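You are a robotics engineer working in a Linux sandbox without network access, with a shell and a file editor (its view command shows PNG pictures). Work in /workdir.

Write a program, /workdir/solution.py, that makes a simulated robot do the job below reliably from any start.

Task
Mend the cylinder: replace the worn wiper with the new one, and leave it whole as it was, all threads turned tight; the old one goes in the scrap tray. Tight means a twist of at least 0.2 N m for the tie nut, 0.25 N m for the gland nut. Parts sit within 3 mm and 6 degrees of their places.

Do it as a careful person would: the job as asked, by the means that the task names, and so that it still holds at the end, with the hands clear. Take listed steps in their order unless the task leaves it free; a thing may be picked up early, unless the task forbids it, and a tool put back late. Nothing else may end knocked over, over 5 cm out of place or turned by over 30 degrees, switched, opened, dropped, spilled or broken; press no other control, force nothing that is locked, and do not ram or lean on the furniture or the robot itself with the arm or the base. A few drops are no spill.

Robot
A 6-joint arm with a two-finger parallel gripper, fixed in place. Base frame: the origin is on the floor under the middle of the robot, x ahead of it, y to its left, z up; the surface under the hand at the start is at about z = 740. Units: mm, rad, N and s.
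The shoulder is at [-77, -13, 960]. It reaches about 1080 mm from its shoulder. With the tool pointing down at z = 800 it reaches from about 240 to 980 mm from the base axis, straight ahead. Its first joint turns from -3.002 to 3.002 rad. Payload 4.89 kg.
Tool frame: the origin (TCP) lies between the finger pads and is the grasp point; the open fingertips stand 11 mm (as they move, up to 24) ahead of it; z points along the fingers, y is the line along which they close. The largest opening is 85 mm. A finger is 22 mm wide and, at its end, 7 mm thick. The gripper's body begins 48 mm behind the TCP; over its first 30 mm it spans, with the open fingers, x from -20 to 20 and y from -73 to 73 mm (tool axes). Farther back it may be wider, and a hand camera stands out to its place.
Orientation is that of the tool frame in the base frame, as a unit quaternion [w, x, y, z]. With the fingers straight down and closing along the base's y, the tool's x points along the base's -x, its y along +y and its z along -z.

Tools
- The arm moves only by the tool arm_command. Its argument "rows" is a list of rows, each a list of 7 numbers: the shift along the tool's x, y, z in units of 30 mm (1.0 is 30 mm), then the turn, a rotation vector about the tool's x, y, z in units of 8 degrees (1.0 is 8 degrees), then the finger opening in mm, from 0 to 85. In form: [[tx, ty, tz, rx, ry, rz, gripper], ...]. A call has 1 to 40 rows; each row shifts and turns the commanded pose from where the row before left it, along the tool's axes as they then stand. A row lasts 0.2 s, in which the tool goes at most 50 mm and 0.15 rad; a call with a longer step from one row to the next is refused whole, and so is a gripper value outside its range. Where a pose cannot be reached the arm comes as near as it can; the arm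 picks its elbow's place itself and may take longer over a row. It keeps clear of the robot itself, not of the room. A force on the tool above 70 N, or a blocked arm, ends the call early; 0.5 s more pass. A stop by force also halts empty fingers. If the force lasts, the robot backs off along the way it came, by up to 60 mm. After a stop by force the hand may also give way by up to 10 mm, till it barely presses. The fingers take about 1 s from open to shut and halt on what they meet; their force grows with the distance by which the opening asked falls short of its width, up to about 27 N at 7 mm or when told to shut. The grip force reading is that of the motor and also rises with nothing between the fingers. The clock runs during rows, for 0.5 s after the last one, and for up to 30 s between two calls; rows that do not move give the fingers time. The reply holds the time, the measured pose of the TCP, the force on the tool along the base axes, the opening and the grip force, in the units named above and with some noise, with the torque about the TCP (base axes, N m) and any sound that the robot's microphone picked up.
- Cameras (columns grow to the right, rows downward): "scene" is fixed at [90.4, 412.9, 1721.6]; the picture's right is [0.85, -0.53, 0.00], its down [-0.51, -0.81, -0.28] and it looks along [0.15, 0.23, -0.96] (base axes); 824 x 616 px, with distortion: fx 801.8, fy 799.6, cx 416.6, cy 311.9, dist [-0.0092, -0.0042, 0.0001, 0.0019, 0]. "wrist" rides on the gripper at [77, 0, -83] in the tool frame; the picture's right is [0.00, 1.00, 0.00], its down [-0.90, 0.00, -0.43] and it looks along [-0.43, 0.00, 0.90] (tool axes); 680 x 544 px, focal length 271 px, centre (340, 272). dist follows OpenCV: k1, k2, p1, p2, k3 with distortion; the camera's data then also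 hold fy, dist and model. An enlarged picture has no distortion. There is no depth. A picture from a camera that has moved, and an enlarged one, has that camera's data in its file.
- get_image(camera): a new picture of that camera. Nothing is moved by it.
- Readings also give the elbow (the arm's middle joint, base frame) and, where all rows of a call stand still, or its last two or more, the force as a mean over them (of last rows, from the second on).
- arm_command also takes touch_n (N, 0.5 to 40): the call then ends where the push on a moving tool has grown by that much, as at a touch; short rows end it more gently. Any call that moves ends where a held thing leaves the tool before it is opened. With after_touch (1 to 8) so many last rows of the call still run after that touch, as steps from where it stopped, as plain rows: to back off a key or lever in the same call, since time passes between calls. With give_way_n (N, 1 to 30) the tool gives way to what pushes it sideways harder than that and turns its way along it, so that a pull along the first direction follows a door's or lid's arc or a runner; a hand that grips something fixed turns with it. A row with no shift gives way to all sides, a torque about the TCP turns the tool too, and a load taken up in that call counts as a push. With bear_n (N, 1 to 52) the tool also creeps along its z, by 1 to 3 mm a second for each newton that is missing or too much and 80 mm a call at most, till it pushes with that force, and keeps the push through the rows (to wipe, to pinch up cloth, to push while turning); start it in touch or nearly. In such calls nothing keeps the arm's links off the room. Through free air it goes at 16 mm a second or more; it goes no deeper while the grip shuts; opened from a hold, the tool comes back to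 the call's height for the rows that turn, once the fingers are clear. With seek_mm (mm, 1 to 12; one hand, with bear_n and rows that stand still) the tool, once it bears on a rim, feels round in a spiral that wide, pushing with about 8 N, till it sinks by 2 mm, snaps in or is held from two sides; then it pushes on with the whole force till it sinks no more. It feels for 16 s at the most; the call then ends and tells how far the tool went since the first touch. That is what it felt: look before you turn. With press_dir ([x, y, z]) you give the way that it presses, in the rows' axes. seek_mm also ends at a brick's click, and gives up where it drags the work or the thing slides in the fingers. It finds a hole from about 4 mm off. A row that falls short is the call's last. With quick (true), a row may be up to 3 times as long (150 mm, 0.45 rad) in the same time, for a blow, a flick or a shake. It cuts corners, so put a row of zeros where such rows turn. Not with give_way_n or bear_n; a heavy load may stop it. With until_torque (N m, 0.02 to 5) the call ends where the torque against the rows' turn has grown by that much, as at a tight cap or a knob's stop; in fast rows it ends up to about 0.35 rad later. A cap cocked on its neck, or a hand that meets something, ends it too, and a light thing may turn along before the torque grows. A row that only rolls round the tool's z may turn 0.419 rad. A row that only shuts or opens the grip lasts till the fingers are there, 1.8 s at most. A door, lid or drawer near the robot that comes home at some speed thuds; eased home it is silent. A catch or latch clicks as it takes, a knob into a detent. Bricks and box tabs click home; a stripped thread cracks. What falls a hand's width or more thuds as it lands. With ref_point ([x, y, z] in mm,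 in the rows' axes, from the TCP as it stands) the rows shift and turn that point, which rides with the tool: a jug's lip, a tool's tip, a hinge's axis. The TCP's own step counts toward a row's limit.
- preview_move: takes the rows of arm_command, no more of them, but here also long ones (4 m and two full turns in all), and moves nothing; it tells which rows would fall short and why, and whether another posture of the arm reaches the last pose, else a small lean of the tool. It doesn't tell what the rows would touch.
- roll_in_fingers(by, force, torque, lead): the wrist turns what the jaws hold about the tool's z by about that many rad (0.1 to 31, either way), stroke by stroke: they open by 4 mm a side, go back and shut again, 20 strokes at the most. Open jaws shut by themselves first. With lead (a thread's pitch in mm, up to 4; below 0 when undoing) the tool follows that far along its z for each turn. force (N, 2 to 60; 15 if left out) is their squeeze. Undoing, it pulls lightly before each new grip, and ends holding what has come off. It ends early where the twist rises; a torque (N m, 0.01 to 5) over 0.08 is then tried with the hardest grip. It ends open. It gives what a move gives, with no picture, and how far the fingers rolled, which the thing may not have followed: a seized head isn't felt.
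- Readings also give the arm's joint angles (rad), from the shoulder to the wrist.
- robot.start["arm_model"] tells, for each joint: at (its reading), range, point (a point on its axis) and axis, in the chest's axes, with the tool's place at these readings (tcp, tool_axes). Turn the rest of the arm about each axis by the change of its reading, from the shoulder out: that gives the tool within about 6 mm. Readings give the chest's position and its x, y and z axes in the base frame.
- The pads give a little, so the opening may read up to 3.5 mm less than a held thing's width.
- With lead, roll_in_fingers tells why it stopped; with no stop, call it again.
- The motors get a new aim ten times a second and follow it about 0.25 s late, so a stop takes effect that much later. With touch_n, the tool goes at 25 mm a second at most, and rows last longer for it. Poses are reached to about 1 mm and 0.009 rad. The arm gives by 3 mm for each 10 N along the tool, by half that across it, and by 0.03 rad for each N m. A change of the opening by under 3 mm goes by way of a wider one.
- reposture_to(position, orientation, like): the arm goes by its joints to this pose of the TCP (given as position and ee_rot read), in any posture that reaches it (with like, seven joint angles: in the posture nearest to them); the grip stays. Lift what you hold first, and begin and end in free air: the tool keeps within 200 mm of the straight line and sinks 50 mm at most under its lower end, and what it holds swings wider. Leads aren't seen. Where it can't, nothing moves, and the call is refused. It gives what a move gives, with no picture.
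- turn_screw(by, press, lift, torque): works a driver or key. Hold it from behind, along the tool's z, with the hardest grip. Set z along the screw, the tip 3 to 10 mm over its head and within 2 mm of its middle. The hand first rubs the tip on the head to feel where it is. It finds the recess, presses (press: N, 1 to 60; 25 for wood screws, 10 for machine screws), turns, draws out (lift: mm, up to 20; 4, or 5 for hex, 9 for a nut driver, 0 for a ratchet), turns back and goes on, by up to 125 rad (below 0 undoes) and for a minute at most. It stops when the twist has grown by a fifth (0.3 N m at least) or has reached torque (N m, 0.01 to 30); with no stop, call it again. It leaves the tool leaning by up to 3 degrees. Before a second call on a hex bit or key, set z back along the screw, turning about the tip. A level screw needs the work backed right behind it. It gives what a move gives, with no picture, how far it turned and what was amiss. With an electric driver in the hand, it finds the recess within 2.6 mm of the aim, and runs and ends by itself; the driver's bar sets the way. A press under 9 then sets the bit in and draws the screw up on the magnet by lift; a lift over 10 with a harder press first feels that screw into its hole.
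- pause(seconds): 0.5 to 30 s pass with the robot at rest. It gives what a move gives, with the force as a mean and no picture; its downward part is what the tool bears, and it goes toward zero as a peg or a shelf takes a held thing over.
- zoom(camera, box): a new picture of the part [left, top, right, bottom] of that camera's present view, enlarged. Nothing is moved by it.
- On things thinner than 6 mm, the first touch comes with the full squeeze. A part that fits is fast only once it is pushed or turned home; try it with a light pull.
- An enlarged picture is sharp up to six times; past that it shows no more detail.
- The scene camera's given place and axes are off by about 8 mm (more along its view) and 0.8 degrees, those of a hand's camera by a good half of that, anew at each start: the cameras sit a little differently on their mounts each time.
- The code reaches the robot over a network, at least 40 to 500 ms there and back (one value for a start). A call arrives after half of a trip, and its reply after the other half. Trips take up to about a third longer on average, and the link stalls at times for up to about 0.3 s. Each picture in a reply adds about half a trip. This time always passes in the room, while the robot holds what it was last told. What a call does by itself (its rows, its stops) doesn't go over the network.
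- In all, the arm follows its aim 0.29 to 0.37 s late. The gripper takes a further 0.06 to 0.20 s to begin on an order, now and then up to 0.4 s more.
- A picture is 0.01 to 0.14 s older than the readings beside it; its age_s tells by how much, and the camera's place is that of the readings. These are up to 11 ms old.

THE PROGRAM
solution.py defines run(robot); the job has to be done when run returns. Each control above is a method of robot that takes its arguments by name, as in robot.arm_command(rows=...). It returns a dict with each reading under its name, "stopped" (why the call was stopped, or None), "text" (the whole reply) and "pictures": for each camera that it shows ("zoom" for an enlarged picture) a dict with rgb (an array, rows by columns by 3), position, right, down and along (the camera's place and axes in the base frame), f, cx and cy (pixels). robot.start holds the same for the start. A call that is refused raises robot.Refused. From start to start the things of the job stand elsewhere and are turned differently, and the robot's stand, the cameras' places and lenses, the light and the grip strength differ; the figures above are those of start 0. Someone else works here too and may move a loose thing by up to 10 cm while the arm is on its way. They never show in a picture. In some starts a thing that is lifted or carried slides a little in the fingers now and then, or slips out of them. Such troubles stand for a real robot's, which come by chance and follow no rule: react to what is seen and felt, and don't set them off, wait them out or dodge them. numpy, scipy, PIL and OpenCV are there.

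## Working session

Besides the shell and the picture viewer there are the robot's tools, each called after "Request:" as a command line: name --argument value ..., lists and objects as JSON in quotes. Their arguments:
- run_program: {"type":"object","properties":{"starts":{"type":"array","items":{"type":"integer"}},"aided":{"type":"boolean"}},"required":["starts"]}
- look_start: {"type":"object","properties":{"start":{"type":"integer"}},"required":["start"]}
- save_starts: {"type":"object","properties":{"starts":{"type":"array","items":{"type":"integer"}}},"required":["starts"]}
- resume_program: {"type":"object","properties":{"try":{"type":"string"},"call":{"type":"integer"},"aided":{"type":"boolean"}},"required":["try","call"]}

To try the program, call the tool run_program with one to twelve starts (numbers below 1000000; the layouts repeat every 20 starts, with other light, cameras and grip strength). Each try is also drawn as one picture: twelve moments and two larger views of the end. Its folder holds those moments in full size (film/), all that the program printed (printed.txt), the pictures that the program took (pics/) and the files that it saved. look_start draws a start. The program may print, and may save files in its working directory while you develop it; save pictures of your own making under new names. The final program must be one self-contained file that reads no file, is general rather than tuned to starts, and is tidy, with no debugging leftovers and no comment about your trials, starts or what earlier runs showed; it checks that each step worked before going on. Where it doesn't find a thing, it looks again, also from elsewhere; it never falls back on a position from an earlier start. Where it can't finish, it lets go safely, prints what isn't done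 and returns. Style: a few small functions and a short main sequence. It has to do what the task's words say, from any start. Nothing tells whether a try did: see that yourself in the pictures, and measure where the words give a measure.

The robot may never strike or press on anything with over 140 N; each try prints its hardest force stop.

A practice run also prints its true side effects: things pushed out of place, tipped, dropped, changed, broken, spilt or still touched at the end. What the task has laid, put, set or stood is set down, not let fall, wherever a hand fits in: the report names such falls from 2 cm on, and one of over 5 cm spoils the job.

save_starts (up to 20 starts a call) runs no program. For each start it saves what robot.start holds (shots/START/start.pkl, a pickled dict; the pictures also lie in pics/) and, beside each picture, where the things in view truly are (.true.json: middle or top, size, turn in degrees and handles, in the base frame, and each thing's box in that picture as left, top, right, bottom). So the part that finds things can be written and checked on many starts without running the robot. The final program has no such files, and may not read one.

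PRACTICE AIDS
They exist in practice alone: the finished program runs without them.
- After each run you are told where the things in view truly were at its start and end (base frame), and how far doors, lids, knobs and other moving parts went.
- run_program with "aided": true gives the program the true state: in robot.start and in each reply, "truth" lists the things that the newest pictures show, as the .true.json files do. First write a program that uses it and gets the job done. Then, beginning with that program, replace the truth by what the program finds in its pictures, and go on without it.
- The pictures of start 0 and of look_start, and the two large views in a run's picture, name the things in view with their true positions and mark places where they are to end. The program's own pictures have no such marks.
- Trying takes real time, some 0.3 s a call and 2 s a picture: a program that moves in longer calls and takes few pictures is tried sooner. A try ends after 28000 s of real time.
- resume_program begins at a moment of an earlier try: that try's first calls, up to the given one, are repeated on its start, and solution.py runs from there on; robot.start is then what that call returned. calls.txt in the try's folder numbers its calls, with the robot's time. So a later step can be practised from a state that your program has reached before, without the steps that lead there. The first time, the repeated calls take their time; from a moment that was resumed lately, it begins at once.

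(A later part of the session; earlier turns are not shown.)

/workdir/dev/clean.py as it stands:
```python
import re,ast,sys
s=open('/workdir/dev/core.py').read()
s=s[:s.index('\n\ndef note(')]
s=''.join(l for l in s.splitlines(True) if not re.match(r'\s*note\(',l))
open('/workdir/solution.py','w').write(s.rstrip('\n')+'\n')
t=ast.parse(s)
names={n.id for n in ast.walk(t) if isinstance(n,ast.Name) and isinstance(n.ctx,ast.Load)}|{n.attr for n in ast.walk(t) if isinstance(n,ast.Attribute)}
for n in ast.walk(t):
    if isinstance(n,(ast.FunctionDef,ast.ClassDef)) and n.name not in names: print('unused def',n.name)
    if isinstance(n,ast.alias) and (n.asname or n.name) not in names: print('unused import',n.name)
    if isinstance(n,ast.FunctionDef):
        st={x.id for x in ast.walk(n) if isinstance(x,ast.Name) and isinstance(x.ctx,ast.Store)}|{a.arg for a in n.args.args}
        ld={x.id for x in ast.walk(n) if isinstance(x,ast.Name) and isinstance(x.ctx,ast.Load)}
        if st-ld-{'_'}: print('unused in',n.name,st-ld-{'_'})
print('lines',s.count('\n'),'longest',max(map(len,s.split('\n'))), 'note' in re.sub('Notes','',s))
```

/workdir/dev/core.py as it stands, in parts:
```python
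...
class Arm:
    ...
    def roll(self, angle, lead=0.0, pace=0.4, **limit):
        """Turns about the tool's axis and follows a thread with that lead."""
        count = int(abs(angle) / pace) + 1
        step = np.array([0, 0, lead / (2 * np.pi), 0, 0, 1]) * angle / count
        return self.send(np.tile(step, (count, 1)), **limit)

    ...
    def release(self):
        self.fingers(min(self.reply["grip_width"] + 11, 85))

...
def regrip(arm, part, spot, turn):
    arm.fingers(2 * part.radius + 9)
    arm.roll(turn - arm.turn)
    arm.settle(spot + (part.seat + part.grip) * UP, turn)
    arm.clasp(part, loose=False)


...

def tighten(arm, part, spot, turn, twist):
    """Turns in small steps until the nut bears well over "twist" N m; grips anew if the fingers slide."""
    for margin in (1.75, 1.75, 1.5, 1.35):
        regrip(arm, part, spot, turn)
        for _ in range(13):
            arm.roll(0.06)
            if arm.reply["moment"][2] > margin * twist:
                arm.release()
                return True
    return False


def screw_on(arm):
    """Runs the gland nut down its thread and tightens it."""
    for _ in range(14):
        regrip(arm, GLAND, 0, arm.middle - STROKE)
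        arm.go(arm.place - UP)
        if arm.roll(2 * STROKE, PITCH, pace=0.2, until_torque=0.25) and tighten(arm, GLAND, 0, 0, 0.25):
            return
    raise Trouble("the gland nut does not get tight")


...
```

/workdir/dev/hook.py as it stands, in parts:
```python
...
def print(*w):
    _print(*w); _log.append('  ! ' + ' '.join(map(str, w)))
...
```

```bash
cd /workdir && grep -l "crack" runs/*/log.txt | head; python3 - <<'E'
s=open('dev/core.py').read()
a=s.index('def tighten(arm'); b=s.index('def screw_on')
s=s[:a]+'''def tighten(arm, part, spot, turn, twist):
    """Turns the nut on in small steps, to 2.5 times "twist" N m or as far as the fingers can; tells whether
    it bore well over that twist. Single readings scatter, so the third highest counts."""
    readings = [0, 0]
    for step in range(39):
        if step % 13 == 0:
            regrip(arm, part, spot, turn)
        arm.roll(0.06)
        readings = sorted([*readings, arm.reply["moment"][2]])
        if readings[-3] > 2.5 * twist:
            break
    arm.release()
    print(f"The {part.name} bore {readings[-3]:.2f} N m.")
    return readings[-3] > 1.4 * twist


'''+s[b:]
open('dev/core.py','w').write(s)
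E
cat dev/core.py dev/hook.py > solution.py
```

```text
(no output)
```

Request:
run_program --starts '[48,40,45,47]' --aided true

```text
start 48: the program ran to its end; ended at 944 s after 666 calls; force stops 0; side effects: none; picture: runs/036_start48/film.png
truly, at the start (base frame, mm): cylinder barrel middle [707.0, 311.0, 793.0], turned -45.0 degrees; piston rod middle [707.0, 311.0, 835.0], turned -45.0 degrees; cylinder head middle [719.0, 299.0, 834.0], turned -45.0 degrees; wiper middle [640.0, 190.0, 745.0], turned 176.0 degrees; tie nut middle [652.0, 311.0, 844.0], turned -45.0 degrees; tie nut middle [707.0, 366.0, 844.0], turned -45.0 degrees; tie nut middle [707.0, 256.0, 844.0], turned -45.0 degrees; tie nut middle [762.0, 311.0, 844.0], turned -45.0 degrees; port cap middle [653.0, 365.0, 776.0], turned -45.0 degrees; port cap middle [761.0, 257.0, 847.0], turned -45.0 degrees; gland nut middle [707.0, 311.0, 859.0], turned -45.0 degrees; clamp pad middle [707.0, 311.0, 896.0], turned -45.0 degrees; scrap top [869.0, 268.0, 744.0], turned 76.0 degrees
truly, at the end (base frame, mm): piston rod middle [707.0, 312.0, 835.0], turned -45.0 degrees; cylinder head middle [719.0, 299.0, 834.0], turned -45.0 degrees; tie nut middle [652.0, 311.0, 844.0], turned -70.0 degrees; tie nut middle [707.0, 366.0, 844.0], turned -64.0 degrees; tie nut middle [707.0, 256.0, 844.0], turned -75.0 degrees; tie nut middle [762.0, 311.0, 844.0], turned -74.0 degrees; port cap middle [653.0, 365.0, 776.0], turned -45.0 degrees; port cap middle [761.0, 257.0, 847.0], turned -45.0 degrees; gland nut middle [707.0, 311.0, 859.0], turned 8.0 degrees; clamp pad middle [707.0, 312.0, 896.0], turned -45.0 degrees; worn wiper middle [868.0, 268.0, 749.0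], turned -56.0 degrees; scrap top [869.0, 268.0, 744.0], turned 76.0 degrees; scrap tray middle [869.0, 268.0, 754.0], turned 76.0 degrees; leaflet middle [872.0, 519.0, 873.0], turned -45.0 degrees
The tie nut bore 0.39 N m.
The tie nut bore 0.40 N m.
The tie nut bore 0.41 N m.
The tie nut bore 0.39 N m.
Mishap: the fingers did not shut on the new wiper.
The gland nut bore 0.60 N m.
The cylinder is mended.
clock 944.0 calls 666

start 40: the program ran to its end; ended at 699 s after 429 calls; force stops 0; side effects: none; picture: runs/036_start40/film.png
truly, at the start (base frame, mm): cylinder barrel middle [280.0, 670.0, 793.0], turned 0.0 degrees; piston rod middle [280.0, 670.0, 835.0], turned 0.0 degrees; cylinder head middle [297.0, 670.0, 834.0], turned 0.0 degrees; wiper middle [113.0, 683.0, 745.0], turned 27.0 degrees; tie nut middle [241.0, 631.0, 844.0], turned 0.0 degrees; tie nut middle [241.0, 709.0, 844.0], turned 0.0 degrees; tie nut middle [319.0, 631.0, 844.0], turned 0.0 degrees; tie nut middle [319.0, 709.0, 844.0], turned 0.0 degrees; port cap middle [204.0, 670.0, 776.0], turned 0.0 degrees; port cap middle [356.0, 670.0, 847.0], turned 0.0 degrees; gland nut middle [280.0, 670.0, 859.0], turned 0.0 degrees; clamp pad middle [280.0, 670.0, 896.0], turned 0.0 degrees; scrap top [318.0, 519.0, 744.0], turned 47.0 degrees; leaflet middle [133.0, 888.0, 873.0], turned -3.0 degrees
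truly, at the end (base frame, mm): piston rod middle [280.0, 670.0, 835.0], turned 0.0 degrees; cylinder head middle [297.0, 670.0, 834.0], turned 0.0 degrees; tie nut middle [241.0, 631.0, 844.0], turned -26.0 degrees; tie nut middle [241.0, 709.0, 844.0], turned -22.0 degrees; tie nut middle [319.0, 631.0, 844.0], turned -36.0 degrees; tie nut middle [319.0, 709.0, 844.0], turned -35.0 degrees; port cap middle [204.0, 670.0, 776.0], turned 0.0 degrees; port cap middle [356.0, 670.0, 847.0], turned 0.0 degrees; gland nut middle [280.0, 670.0, 859.0], turned 46.0 degrees; clamp pad middle [280.0, 670.0, 896.0], turned -14.0 degrees; worn wiper middle [317.0, 517.0, 749.0], turned 38.0 degrees; scrap top [318.0, 519.0, 744.0], turned 47.0 degrees; scrap tray middle [318.0, 519.0, 754.0], turned 47.0 degrees; leaflet middle [133.0, 888.0, 873.0], turned -3.0 degrees
The tie nut bore 0.54 N m.
The tie nut bore 0.54 N m.
The tie nut bore 0.51 N m.
The tie nut bore 0.51 N m.
The gland nut bore 0.64 N m.
The cylinder is mended.
clock 699.2 calls 429

start 45: the program ran to its end; ended at 870 s after 565 calls; force stops 0; side effects: none; picture: runs/036_start45/film.png
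truly, at the start (base frame, mm): cylinder barrel middle [566.0, 382.0, 793.0], turned -45.0 degrees; cylinder head middle [578.0, 370.0, 834.0], turned -45.0 degrees; wiper middle [576.0, 208.0, 745.0], turned 60.0 degrees; tie nut middle [511.0, 382.0, 844.0], turned -45.0 degrees; tie nut middle [566.0, 437.0, 844.0], turned -45.0 degrees; tie nut middle [566.0, 327.0, 844.0], turned -45.0 degrees; tie nut middle [621.0, 382.0, 844.0], turned -45.0 degrees; port cap middle [512.0, 436.0, 776.0], turned -45.0 degrees; port cap middle [619.0, 328.0, 847.0], turned -45.0 degrees; gland nut middle [566.0, 382.0, 859.0], turned -45.0 degrees; clamp pad middle [566.0, 382.0, 896.0], turned -45.0 degrees; scrap top [694.0, 143.0, 744.0], turned -151.0 degrees; scrap tray middle [694.0, 143.0, 754.0], turned -151.0 degrees
truly, at the end (base frame, mm): cylinder head middle [578.0, 370.0, 834.0], turned -45.0 degrees; tie nut middle [511.0, 382.0, 844.0], turned -71.0 degrees; tie nut middle [566.0, 437.0, 844.0], turned -66.0 degrees; tie nut middle [566.0, 327.0, 844.0], turned -78.0 degrees; tie nut middle [621.0, 382.0, 844.0], turned -75.0 degrees; port cap middle [512.0, 436.0, 776.0], turned -45.0 degrees; port cap middle [619.0, 328.0, 847.0], turned -45.0 degrees; gland nut middle [566.0, 382.0, 859.0], turned -9.0 degrees; clamp pad middle [566.0, 382.0, 896.0], turned -46.0 degrees; worn wiper middle [695.0, 142.0, 749.0], turned 22.0 degrees; scrap top [694.0, 143.0, 744.0], turned -151.0 degrees; leaflet middle [668.0, 601.0, 873.0], turned -36.0 degrees; scrap tray middle [694.0, 143.0, 754.0], turned -151.0 degrees
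The tie nut bore 0.47 N m.
The tie nut bore 0.44 N m.
The tie nut bore 0.47 N m.
The tie nut bore 0.46 N m.
The gland nut bore 0.63 N m.
The cylinder is mended.
clock 869.9 calls 565

start 47: the program ran to its end; ended at 759 s after 440 calls; force stops 0; side effects: none; picture: runs/036_start47/film.png
truly, at the start (base frame, mm): cylinder barrel middle [636.0, 382.0, 793.0], turned -45.0 degrees; cylinder head middle [648.0, 370.0, 834.0], turned -45.0 degrees; wiper middle [488.0, 363.0, 745.0], turned 67.0 degrees; tie nut middle [581.0, 382.0, 844.0], turned -45.0 degrees; tie nut middle [636.0, 437.0, 844.0], turned -45.0 degrees; tie nut middle [636.0, 327.0, 844.0], turned -45.0 degrees; tie nut middle [692.0, 382.0, 844.0], turned -45.0 degrees; port cap middle [583.0, 436.0, 776.0], turned -45.0 degrees; port cap middle [690.0, 328.0, 847.0], turned -45.0 degrees; gland nut middle [636.0, 382.0, 859.0], turned -45.0 degrees; clamp pad middle [636.0, 382.0, 896.0], turned -45.0 degrees; scrap top [577.0, 239.0, 744.0], turned -22.0 degrees; scrap tray middle [577.0, 239.0, 754.0], turned -22.0 degrees
truly, at the end (base frame, mm): cylinder head middle [648.0, 370.0, 834.0], turned -45.0 degrees; tie nut middle [581.0, 382.0, 844.0], turned -74.0 degrees; tie nut middle [636.0, 437.0, 844.0], turned -67.0 degrees; tie nut middle [636.0, 327.0, 844.0], turned -82.0 degrees; tie nut middle [692.0, 382.0, 844.0], turned -80.0 degrees; port cap middle [583.0, 436.0, 776.0], turned -45.0 degrees; port cap middle [690.0, 328.0, 847.0], turned -45.0 degrees; gland nut middle [636.0, 382.0, 859.0], turned 4.0 degrees; clamp pad middle [636.0, 381.0, 896.0], turned -30.0 degrees; worn wiper middle [576.0, 240.0, 749.0], turned -32.0 degrees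; scrap top [577.0, 239.0, 744.0], turned -22.0 degrees; scrap tray middle [577.0, 239.0, 754.0], turned -22.0 degrees; leaflet middle [861.0, 489.0, 873.0], turned -39.0 degrees
The tie nut bore 0.56 N m.
The tie nut bore 0.52 N m.
The tie nut bore 0.52 N m.
The tie nut bore 0.62 N m.
Mishap: the gland nut left the fingers.
The gland nut bore 0.72 N m.
The cylinder is mended.
clock 759.1 calls 440
```

```bash
cd /workdir && grep -c "crack" runs/036_*/log.txt; python3 dev/clean.py && python3 -c "import runpy; runpy.run_path('solution.py')" && cp solution.py dev/final.py; grep -n "truth\|open(\|pickle\|note(\|start [0-9]\|trial" solution.py
```

```text
runs/036_start40/log.txt:0
runs/036_start45/log.txt:0
runs/036_start47/log.txt:0
runs/036_start48/log.txt:0
unused def run
unused def __init__
unused def __init__
lines 698 longest 118 False
```

Request:
run_program --starts '[220,221,222,223,224,225,226,227,228,229]'

```text
start 220: the program ran to its end; ended at 951 s after 584 calls; force stops 0; side effects: none; picture: runs/037_start220/film.png
truly, at the start (base frame, mm): piston rod middle [280.0, 670.0, 835.0], turned 0.0 degrees; cylinder head middle [297.0, 670.0, 834.0], turned 0.0 degrees; wiper middle [113.0, 683.0, 745.0], turned 27.0 degrees; tie nut middle [241.0, 631.0, 844.0], turned 0.0 degrees; tie nut middle [241.0, 709.0, 844.0], turned 0.0 degrees; tie nut middle [319.0, 631.0, 844.0], turned 0.0 degrees; tie nut middle [319.0, 709.0, 844.0], turned 0.0 degrees; port cap middle [204.0, 670.0, 776.0], turned 0.0 degrees; port cap middle [356.0, 670.0, 847.0], turned 0.0 degrees; gland nut middle [280.0, 670.0, 859.0], turned 0.0 degrees; clamp pad middle [280.0, 670.0, 896.0], turned 0.0 degrees; scrap top [318.0, 519.0, 744.0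], turned 47.0 degrees; scrap tray middle [318.0, 519.0, 754.0], turned 47.0 degrees
truly, at the end (base frame, mm): piston rod middle [280.0, 670.0, 835.0], turned 0.0 degrees; cylinder head middle [297.0, 670.0, 834.0], turned 0.0 degrees; tie nut middle [241.0, 631.0, 844.0], turned -25.0 degrees; tie nut middle [241.0, 709.0, 844.0], turned -19.0 degrees; tie nut middle [319.0, 631.0, 844.0], turned -32.0 degrees; tie nut middle [319.0, 709.0, 844.0], turned -30.0 degrees; port cap middle [204.0, 670.0, 776.0], turned 0.0 degrees; port cap middle [356.0, 670.0, 847.0], turned 0.0 degrees; gland nut middle [280.0, 670.0, 859.0], turned 52.0 degrees; clamp pad middle [280.0, 670.0, 896.0], turned -17.0 degrees; worn wiper middle [318.0, 518.0, 749.0], turned 37.0 degrees; scrap top [318.0, 519.0, 744.0], turned 47.0 degrees; scrap tray middle [318.0, 519.0, 754.0], turned 47.0 degrees; leaflet middle [133.0, 888.0, 873.0], turned -3.0 degrees
The tie nut bore 0.44 N m.
The tie nut bore 0.43 N m.
The tie nut bore 0.45 N m.
The tie nut bore 0.43 N m.
The gland nut bore 0.62 N m.
The cylinder is mended.

start 221: the program ran to its end; ended at 833 s after 612 calls; force stops 0; side effects: none; picture: runs/037_start221/film.png
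truly, at the start (base frame, mm): cylinder barrel middle [672.0, 417.0, 793.0], turned -45.0 degrees; cylinder head middle [684.0, 405.0, 834.0], turned -45.0 degrees; wiper middle [810.0, 272.0, 745.0], turned 29.0 degrees; tie nut middle [617.0, 417.0, 844.0], turned -45.0 degrees; tie nut middle [672.0, 472.0, 844.0], turned -45.0 degrees; tie nut middle [672.0, 362.0, 844.0], turned -45.0 degrees; tie nut middle [727.0, 417.0, 844.0], turned -45.0 degrees; port cap middle [618.0, 471.0, 776.0], turned -45.0 degrees; port cap middle [725.0, 364.0, 847.0], turned -45.0 degrees; gland nut middle [672.0, 417.0, 859.0], turned -45.0 degrees; clamp pad middle [672.0, 417.0, 896.0], turned -45.0 degrees; scrap top [636.0, 217.0, 744.0], turned 25.0 degrees
truly, at the end (base frame, mm): piston rod middle [671.0, 417.0, 835.0], turned -45.0 degrees; cylinder head middle [684.0, 405.0, 834.0], turned -45.0 degrees; tie nut middle [617.0, 417.0, 844.0], turned -71.0 degrees; tie nut middle [672.0, 472.0, 844.0], turned -68.0 degrees; tie nut middle [672.0, 362.0, 844.0], turned -79.0 degrees; tie nut middle [727.0, 417.0, 844.0], turned -77.0 degrees; port cap middle [618.0, 471.0, 776.0], turned -45.0 degrees; port cap middle [725.0, 364.0, 847.0], turned -45.0 degrees; gland nut middle [672.0, 417.0, 859.0], turned -9.0 degrees; clamp pad middle [671.0, 417.0, 896.0], turned -46.0 degrees; worn wiper middle [636.0, 215.0, 749.0], turned 18.0 degrees; scrap top [636.0, 217.0, 744.0], turned 25.0 degrees; scrap tray middle [636.0, 217.0, 754.0], turned 25.0 degrees; leaflet middle [850.0, 548.0, 873.0], turned -52.0 degrees
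The tie nut bore 0.46 N m.
The tie nut bore 0.46 N m.
The tie nut bore 0.49 N m.
The tie nut bore 0.46 N m.
The gland nut bore 0.65 N m.
The cylinder is mended.

start 222: the program ran to its end; ended at 685 s after 410 calls; force stops 0; side effects: none; picture: runs/037_start222/film.png
truly, at the start (base frame, mm): cylinder barrel middle [742.0, 346.0, 793.0], turned -45.0 degrees; piston rod middle [742.0, 346.0, 835.0], turned -45.0 degrees; cylinder head middle [754.0, 334.0, 834.0], turned -45.0 degrees; wiper middle [696.0, 149.0, 745.0], turned -157.0 degrees; tie nut middle [687.0, 346.0, 844.0], turned -45.0 degrees; tie nut middle [742.0, 402.0, 844.0], turned -45.0 degrees; tie nut middle [742.0, 291.0, 844.0], turned -45.0 degrees; tie nut middle [798.0, 346.0, 844.0], turned -45.0 degrees; port cap middle [689.0, 400.0, 776.0], turned -45.0 degrees; port cap middle [796.0, 293.0, 847.0], turned -45.0 degrees; gland nut middle [742.0, 346.0, 859.0], turned -45.0 degrees; clamp pad middle [742.0, 346.0, 896.0], turned -45.0 degrees; scrap top [892.0, 132.0, 744.0], turned 82.0 degrees; scrap tray middle [892.0, 132.0, 754.0], turned 82.0 degrees
truly, at the end (base frame, mm): piston rod middle [743.0, 347.0, 835.0], turned -45.0 degrees; cylinder head middle [754.0, 334.0, 834.0], turned -45.0 degrees; tie nut middle [687.0, 346.0, 844.0], turned -72.0 degrees; tie nut middle [742.0, 402.0, 844.0], turned -68.0 degrees; tie nut middle [742.0, 291.0, 844.0], turned -80.0 degrees; tie nut middle [798.0, 346.0, 844.0], turned -78.0 degrees; port cap middle [689.0, 400.0, 776.0], turned -45.0 degrees; port cap middle [796.0, 293.0, 847.0], turned -45.0 degrees; gland nut middle [742.0, 346.0, 859.0], turned 6.0 degrees; clamp pad middle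 [743.0, 347.0, 896.0], turned -38.0 degrees; worn wiper middle [889.0, 133.0, 749.0], turned -89.0 degrees; scrap top [892.0, 132.0, 744.0], turned 82.0 degrees; leaflet middle [870.0, 525.0, 873.0], turned -34.0 degrees; scrap tray middle [892.0, 132.0, 754.0], turned 82.0 degrees
The tie nut bore 0.54 N m.
The tie nut bore 0.52 N m.
The tie nut bore 0.57 N m.
The tie nut bore 0.51 N m.
The gland nut bore 0.65 N m.
The cylinder is mended.

start 223: the program ran to its end; ended at 867 s after 498 calls; force stops 0; side effects: none; picture: runs/037_start223/film.png
truly, at the start (base frame, mm): cylinder barrel middle [778.0, 311.0, 793.0], turned -45.0 degrees; piston rod middle [778.0, 311.0, 835.0], turned -45.0 degrees; cylinder head middle [790.0, 299.0, 834.0], turned -45.0 degrees; wiper middle [622.0, 447.0, 745.0], turned 61.0 degrees; tie nut middle [723.0, 311.0, 844.0], turned -45.0 degrees; tie nut middle [778.0, 366.0, 844.0], turned -45.0 degrees; tie nut middle [778.0, 256.0, 844.0], turned -45.0 degrees; tie nut middle [833.0, 311.0, 844.0], turned -45.0 degrees; port cap middle [724.0, 365.0, 776.0], turned -45.0 degrees; port cap middle [832.0, 258.0, 847.0], turned -45.0 degrees; gland nut middle [778.0, 311.0, 859.0], turned -45.0 degrees; clamp pad middle [778.0, 311.0, 896.0], turned -45.0 degrees; scrap top [935.0, 231.0, 744.0], turned 155.0 degrees
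truly, at the end (base frame, mm): cylinder head middle [790.0, 299.0, 834.0], turned -45.0 degrees; tie nut middle [723.0, 311.0, 844.0], turned -73.0 degrees; tie nut middle [778.0, 366.0, 844.0], turned -68.0 degrees; tie nut middle [778.0, 256.0, 844.0], turned -79.0 degrees; tie nut middle [833.0, 311.0, 844.0], turned -79.0 degrees; port cap middle [724.0, 365.0, 776.0], turned -45.0 degrees; port cap middle [831.0, 258.0, 847.0], turned -45.0 degrees; gland nut middle [778.0, 311.0, 859.0], turned 4.0 degrees; clamp pad middle [778.0, 311.0, 896.0], turned -46.0 degrees; worn wiper middle [934.0, 230.0, 749.0], turned -35.0 degrees; scrap top [935.0, 231.0, 744.0], turned 155.0 degrees; scrap tray middle [935.0, 231.0, 754.0], turned 155.0 degrees; leaflet middle [867.0, 564.0, 873.0], turned -43.0 degrees
The tie nut bore 0.51 N m.
The tie nut bore 0.52 N m.
The tie nut bore 0.53 N m.
The tie nut bore 0.52 N m.
The gland nut bore 0.64 N m.
The cylinder is mended.

start 224: the program ran to its end; ended at 905 s after 569 calls; force stops 0; side effects: none; picture: runs/037_start224/film.png
truly, at the start (base frame, mm): cylinder barrel middle [707.0, 382.0, 793.0], turned -45.0 degrees; piston rod middle [707.0, 382.0, 835.0], turned -45.0 degrees; cylinder head middle [719.0, 370.0, 834.0], turned -45.0 degrees; wiper middle [774.0, 495.0, 745.0], turned 159.0 degrees; tie nut middle [652.0, 382.0, 844.0], turned -45.0 degrees; tie nut middle [707.0, 437.0, 844.0], turned -45.0 degrees; tie nut middle [707.0, 327.0, 844.0], turned -45.0 degrees; tie nut middle [762.0, 382.0, 844.0], turned -45.0 degrees; port cap middle [653.0, 436.0, 776.0], turned -45.0 degrees; port cap middle [761.0, 328.0, 847.0], turned -45.0 degrees; gland nut middle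 [707.0, 382.0, 859.0], turned -45.0 degrees; clamp pad middle [707.0, 382.0, 896.0], turned -45.0 degrees; scrap top [587.0, 308.0, 744.0], turned -56.0 degrees; scrap tray middle [587.0, 308.0, 754.0], turned -56.0 degrees
truly, at the end (base frame, mm): piston rod middle [707.0, 382.0, 835.0], turned -45.0 degrees; cylinder head middle [719.0, 370.0, 834.0], turned -45.0 degrees; tie nut middle [652.0, 382.0, 844.0], turned -71.0 degrees; tie nut middle [707.0, 437.0, 844.0], turned -67.0 degrees; tie nut middle [707.0, 327.0, 844.0], turned -78.0 degrees; tie nut middle [762.0, 382.0, 844.0], turned -76.0 degrees; port cap middle [653.0, 436.0, 776.0], turned -45.0 degrees; port cap middle [761.0, 328.0, 847.0], turned -45.0 degrees; gland nut middle [707.0, 382.0, 859.0], turned -10.0 degrees; clamp pad middle [707.0, 382.0, 896.0], turned -44.0 degrees; worn wiper middle [587.0, 309.0, 749.0], turned -33.0 degrees; scrap top [587.0, 308.0, 744.0], turned -56.0 degrees; scrap tray middle [587.0, 308.0, 754.0], turned -56.0 degrees; leaflet middle [875.0, 588.0, 873.0], turned -45.0 degrees
The tie nut bore 0.44 N m.
The tie nut bore 0.48 N m.
The tie nut bore 0.50 N m.
The tie nut bore 0.45 N m.
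The gland nut bore 0.66 N m.
The cylinder is mended.

start 225: the program ran to its end; ended at 966 s after 627 calls; force stops 0; side effects: none; picture: runs/037_start225/film.png
truly, at the start (base frame, mm): cylinder barrel middle [566.0, 382.0, 793.0], turned -45.0 degrees; piston rod middle [566.0, 382.0, 835.0], turned -45.0 degrees; cylinder head middle [578.0, 370.0, 834.0], turned -45.0 degrees; wiper middle [576.0, 208.0, 745.0], turned 60.0 degrees; tie nut middle [511.0, 382.0, 844.0], turned -45.0 degrees; tie nut middle [566.0, 437.0, 844.0], turned -45.0 degrees; tie nut middle [566.0, 327.0, 844.0], turned -45.0 degrees; tie nut middle [621.0, 382.0, 844.0], turned -45.0 degrees; port cap middle [512.0, 436.0, 776.0], turned -45.0 degrees; port cap middle [619.0, 328.0, 847.0], turned -45.0 degrees; gland nut middle [566.0, 382.0, 859.0], turned -45.0 degrees; clamp pad middle [566.0, 382.0, 896.0], turned -45.0 degrees; scrap top [694.0, 143.0, 744.0], turned -151.0 degrees
truly, at the end (base frame, mm): piston rod middle [565.0, 382.0, 835.0], turned -45.0 degrees; cylinder head middle [578.0, 370.0, 834.0], turned -45.0 degrees; tie nut middle [511.0, 382.0, 844.0], turned -71.0 degrees; tie nut middle [566.0, 437.0, 844.0], turned -67.0 degrees; tie nut middle [566.0, 327.0, 844.0], turned -78.0 degrees; tie nut middle [621.0, 382.0, 844.0], turned -77.0 degrees; port cap middle [512.0, 436.0, 776.0], turned -45.0 degrees; port cap middle [619.0, 328.0, 847.0], turned -45.0 degrees; gland nut middle [566.0, 382.0, 859.0], turned -11.0 degrees; clamp pad middle [565.0, 382.0, 896.0], turned -46.0 degrees; worn wiper middle [693.0, 143.0, 749.0], turned 22.0 degrees; scrap top [694.0, 143.0, 744.0], turned -151.0 degrees; leaflet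 middle [668.0, 601.0, 873.0], turned -36.0 degrees; scrap tray middle [694.0, 143.0, 754.0], turned -151.0 degrees
The tie nut bore 0.46 N m.
The tie nut bore 0.45 N m.
The tie nut bore 0.45 N m.
The tie nut bore 0.46 N m.
The gland nut bore 0.64 N m.
The cylinder is mended.

start 226: the program ran to its end; ended at 940 s after 622 calls; force stops 0; side effects: none; picture: runs/037_start226/film.png
truly, at the start (base frame, mm): cylinder barrel middle [820.0, -130.0, 793.0], turned -90.0 degrees; piston rod middle [820.0, -130.0, 835.0], turned -90.0 degrees; cylinder head middle [820.0, -147.0, 834.0], turned -90.0 degrees; wiper middle [657.0, -179.0, 745.0], turned -134.0 degrees; tie nut middle [781.0, -91.0, 844.0], turned -90.0 degrees; tie nut middle [859.0, -91.0, 844.0], turned -90.0 degrees; tie nut middle [781.0, -169.0, 844.0], turned -90.0 degrees; tie nut middle [859.0, -169.0, 844.0], turned -90.0 degrees; port cap middle [820.0, -54.0, 776.0], turned -90.0 degrees; port cap middle [820.0, -206.0, 847.0], turned -90.0 degrees; gland nut middle [820.0, -130.0, 859.0], turned -90.0 degrees; clamp pad middle [820.0, -130.0, 896.0], turned -90.0 degrees; scrap top [851.0, -310.0, 744.0], turned 37.0 degrees
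truly, at the end (base frame, mm): cylinder head middle [820.0, -147.0, 834.0], turned -90.0 degrees; tie nut middle [781.0, -91.0, 844.0], turned -115.0 degrees; tie nut middle [859.0, -91.0, 844.0], turned -110.0 degrees; tie nut middle [781.0, -169.0, 844.0], turned -121.0 degrees; tie nut middle [859.0, -169.0, 844.0], turned -120.0 degrees; port cap middle [820.0, -54.0, 776.0], turned -90.0 degrees; port cap middle [820.0, -206.0, 847.0], turned -90.0 degrees; gland nut middle [820.0, -130.0, 859.0], turned -56.0 degrees; clamp pad middle [820.0, -130.0, 896.0], turned -90.0 degrees; worn wiper middle [850.0, -310.0, 749.0], turned -133.0 degrees; scrap top [851.0, -310.0, 744.0], turned 37.0 degrees; scrap tray middle [851.0, -310.0, 754.0], turned 37.0 degrees; leaflet middle [1065.0, -140.0, 873.0], turned -95.0 degrees
The tie nut bore 0.46 N m.
The tie nut bore 0.44 N m.
The tie nut bore 0.43 N m.
The tie nut bore 0.43 N m.
The gland nut bore 0.61 N m.
The cylinder is mended.

start 227: the program ran to its end; ended at 766 s after 397 calls; force stops 0; side effects: none; picture: runs/037_start227/film.png
truly, at the start (base frame, mm): cylinder barrel middle [636.0, 382.0, 793.0], turned -45.0 degrees; piston rod middle [636.0, 382.0, 835.0], turned -45.0 degrees; cylinder head middle [648.0, 370.0, 834.0], turned -45.0 degrees; wiper middle [488.0, 363.0, 745.0], turned 67.0 degrees; tie nut middle [581.0, 382.0, 844.0], turned -45.0 degrees; tie nut middle [636.0, 437.0, 844.0], turned -45.0 degrees; tie nut middle [636.0, 327.0, 844.0], turned -45.0 degrees; tie nut middle [692.0, 382.0, 844.0], turned -45.0 degrees; port cap middle [583.0, 436.0, 776.0], turned -45.0 degrees; port cap middle [690.0, 328.0, 847.0], turned -45.0 degrees; gland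 nut middle [636.0, 382.0, 859.0], turned -45.0 degrees; clamp pad middle [636.0, 382.0, 896.0], turned -45.0 degrees; scrap top [577.0, 239.0, 744.0], turned -22.0 degrees
truly, at the end (base frame, mm): cylinder barrel middle [636.0, 382.0, 793.0], turned -45.0 degrees; piston rod middle [637.0, 382.0, 835.0], turned -45.0 degrees; cylinder head middle [648.0, 370.0, 834.0], turned -45.0 degrees; tie nut middle [581.0, 382.0, 844.0], turned -73.0 degrees; tie nut middle [636.0, 437.0, 844.0], turned -69.0 degrees; tie nut middle [636.0, 327.0, 844.0], turned -81.0 degrees; tie nut middle [692.0, 382.0, 844.0], turned -79.0 degrees; port cap middle [583.0, 436.0, 776.0], turned -45.0 degrees; port cap middle [690.0, 328.0, 847.0], turned -45.0 degrees; gland nut middle [636.0, 382.0, 859.0], turned -7.0 degrees; clamp pad middle [637.0, 382.0, 896.0], turned -42.0 degrees; worn wiper middle [576.0, 239.0, 749.0], turned -32.0 degrees; scrap top [577.0, 239.0, 744.0], turned -22.0 degrees; scrap tray middle [577.0, 239.0, 754.0], turned -22.0 degrees; leaflet middle [861.0, 489.0, 873.0], turned -39.0 degrees
The tie nut bore 0.60 N m.
The tie nut bore 0.55 N m.
The tie nut bore 0.52 N m.
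The tie nut bore 0.52 N m.
The gland nut bore 0.63 N m.
The cylinder is mended.

start 228: the program ran to its end; ended at 758 s after 485 calls; force stops 0; side effects: none; picture: runs/037_start228/film.png
truly, at the start (base frame, mm): cylinder barrel middle [707.0, 311.0, 793.0], turned -45.0 degrees; piston rod middle [707.0, 311.0, 835.0], turned -45.0 degrees; cylinder head middle [719.0, 299.0, 834.0], turned -45.0 degrees; wiper middle [640.0, 191.0, 745.0], turned 176.0 degrees; tie nut middle [652.0, 311.0, 844.0], turned -45.0 degrees; tie nut middle [707.0, 366.0, 844.0], turned -45.0 degrees; tie nut middle [707.0, 256.0, 844.0], turned -45.0 degrees; tie nut middle [762.0, 311.0, 844.0], turned -45.0 degrees; port cap middle [653.0, 365.0, 776.0], turned -45.0 degrees; port cap middle [761.0, 258.0, 847.0], turned -45.0 degrees; gland nut middle [707.0, 311.0, 859.0], turned -45.0 degrees; clamp pad middle [707.0, 311.0, 896.0], turned -45.0 degrees; scrap top [869.0, 268.0, 744.0], turned 76.0 degrees
truly, at the end (base frame, mm): piston rod middle [707.0, 311.0, 835.0], turned -45.0 degrees; cylinder head middle [719.0, 299.0, 834.0], turned -45.0 degrees; tie nut middle [652.0, 311.0, 844.0], turned -73.0 degrees; tie nut middle [707.0, 366.0, 844.0], turned -69.0 degrees; tie nut middle [707.0, 256.0, 844.0], turned -80.0 degrees; tie nut middle [762.0, 311.0, 844.0], turned -78.0 degrees; port cap middle [653.0, 365.0, 776.0], turned -45.0 degrees; port cap middle [761.0, 258.0, 847.0], turned -45.0 degrees; gland nut middle [707.0, 311.0, 859.0], turned 2.0 degrees; clamp pad middle [707.0, 311.0, 896.0], turned -55.0 degrees; worn wiper middle [869.0, 269.0, 749.0], turned -56.0 degrees; scrap top [869.0, 268.0, 744.0], turned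 76.0 degrees; scrap tray middle [869.0, 268.0, 754.0], turned 76.0 degrees; leaflet middle [872.0, 519.0, 873.0], turned -45.0 degrees
The tie nut bore 0.53 N m.
The tie nut bore 0.51 N m.
The tie nut bore 0.54 N m.
The tie nut bore 0.57 N m.
Mishap: the fingers did not shut on the gland nut.
The gland nut bore 0.63 N m.
The cylinder is mended.

start 229: the program ran to its end; ended at 1020 s after 575 calls; force stops 0; side effects: none; picture: runs/037_start229/film.png
truly, at the start (base frame, mm): cylinder barrel middle [720.0, -180.0, 793.0], turned -90.0 degrees; piston rod middle [720.0, -180.0, 835.0], turned -90.0 degrees; cylinder head middle [720.0, -197.0, 834.0], turned -90.0 degrees; wiper middle [709.0, -413.0, 745.0], turned -73.0 degrees; tie nut middle [681.0, -141.0, 844.0], turned -90.0 degrees; tie nut middle [759.0, -141.0, 844.0], turned -90.0 degrees; tie nut middle [681.0, -219.0, 844.0], turned -90.0 degrees; tie nut middle [759.0, -219.0, 844.0], turned -90.0 degrees; port cap middle [720.0, -104.0, 776.0], turned -90.0 degrees; port cap middle [720.0, -256.0, 847.0], turned -90.0 degrees; gland nut middle [720.0, -180.0, 859.0], turned -90.0 degrees; clamp pad middle [720.0, -180.0, 896.0], turned -90.0 degrees; scrap top [789.0, -334.0, 744.0], turned 177.0 degrees
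truly, at the end (base frame, mm): piston rod middle [720.0, -180.0, 835.0], turned -90.0 degrees; cylinder head middle [720.0, -197.0, 834.0], turned -90.0 degrees; tie nut middle [681.0, -141.0, 844.0], turned -116.0 degrees; tie nut middle [759.0, -141.0, 844.0], turned -112.0 degrees; tie nut middle [681.0, -219.0, 844.0], turned -123.0 degrees; tie nut middle [759.0, -219.0, 844.0], turned -121.0 degrees; port cap middle [720.0, -104.0, 776.0], turned -90.0 degrees; port cap middle [720.0, -256.0, 847.0], turned -90.0 degrees; gland nut middle [720.0, -180.0, 859.0], turned -48.0 degrees; clamp pad middle [720.0, -180.0, 896.0], turned -91.0 degrees; worn wiper middle [789.0, -335.0, 749.0], turned -15.0 degrees; scrap top [789.0, -334.0, 744.0], turned 177.0 degrees; scrap tray middle [789.0, -334.0, 754.0], turned 177.0 degrees; leaflet middle [981.0, -148.0, 873.0], turned -90.0 degrees
The tie nut bore 0.46 N m.
The tie nut bore 0.47 N m.
The tie nut bore 0.46 N m.
The tie nut bore 0.48 N m.
The gland nut bore 0.63 N m.
The cylinder is mended.
```

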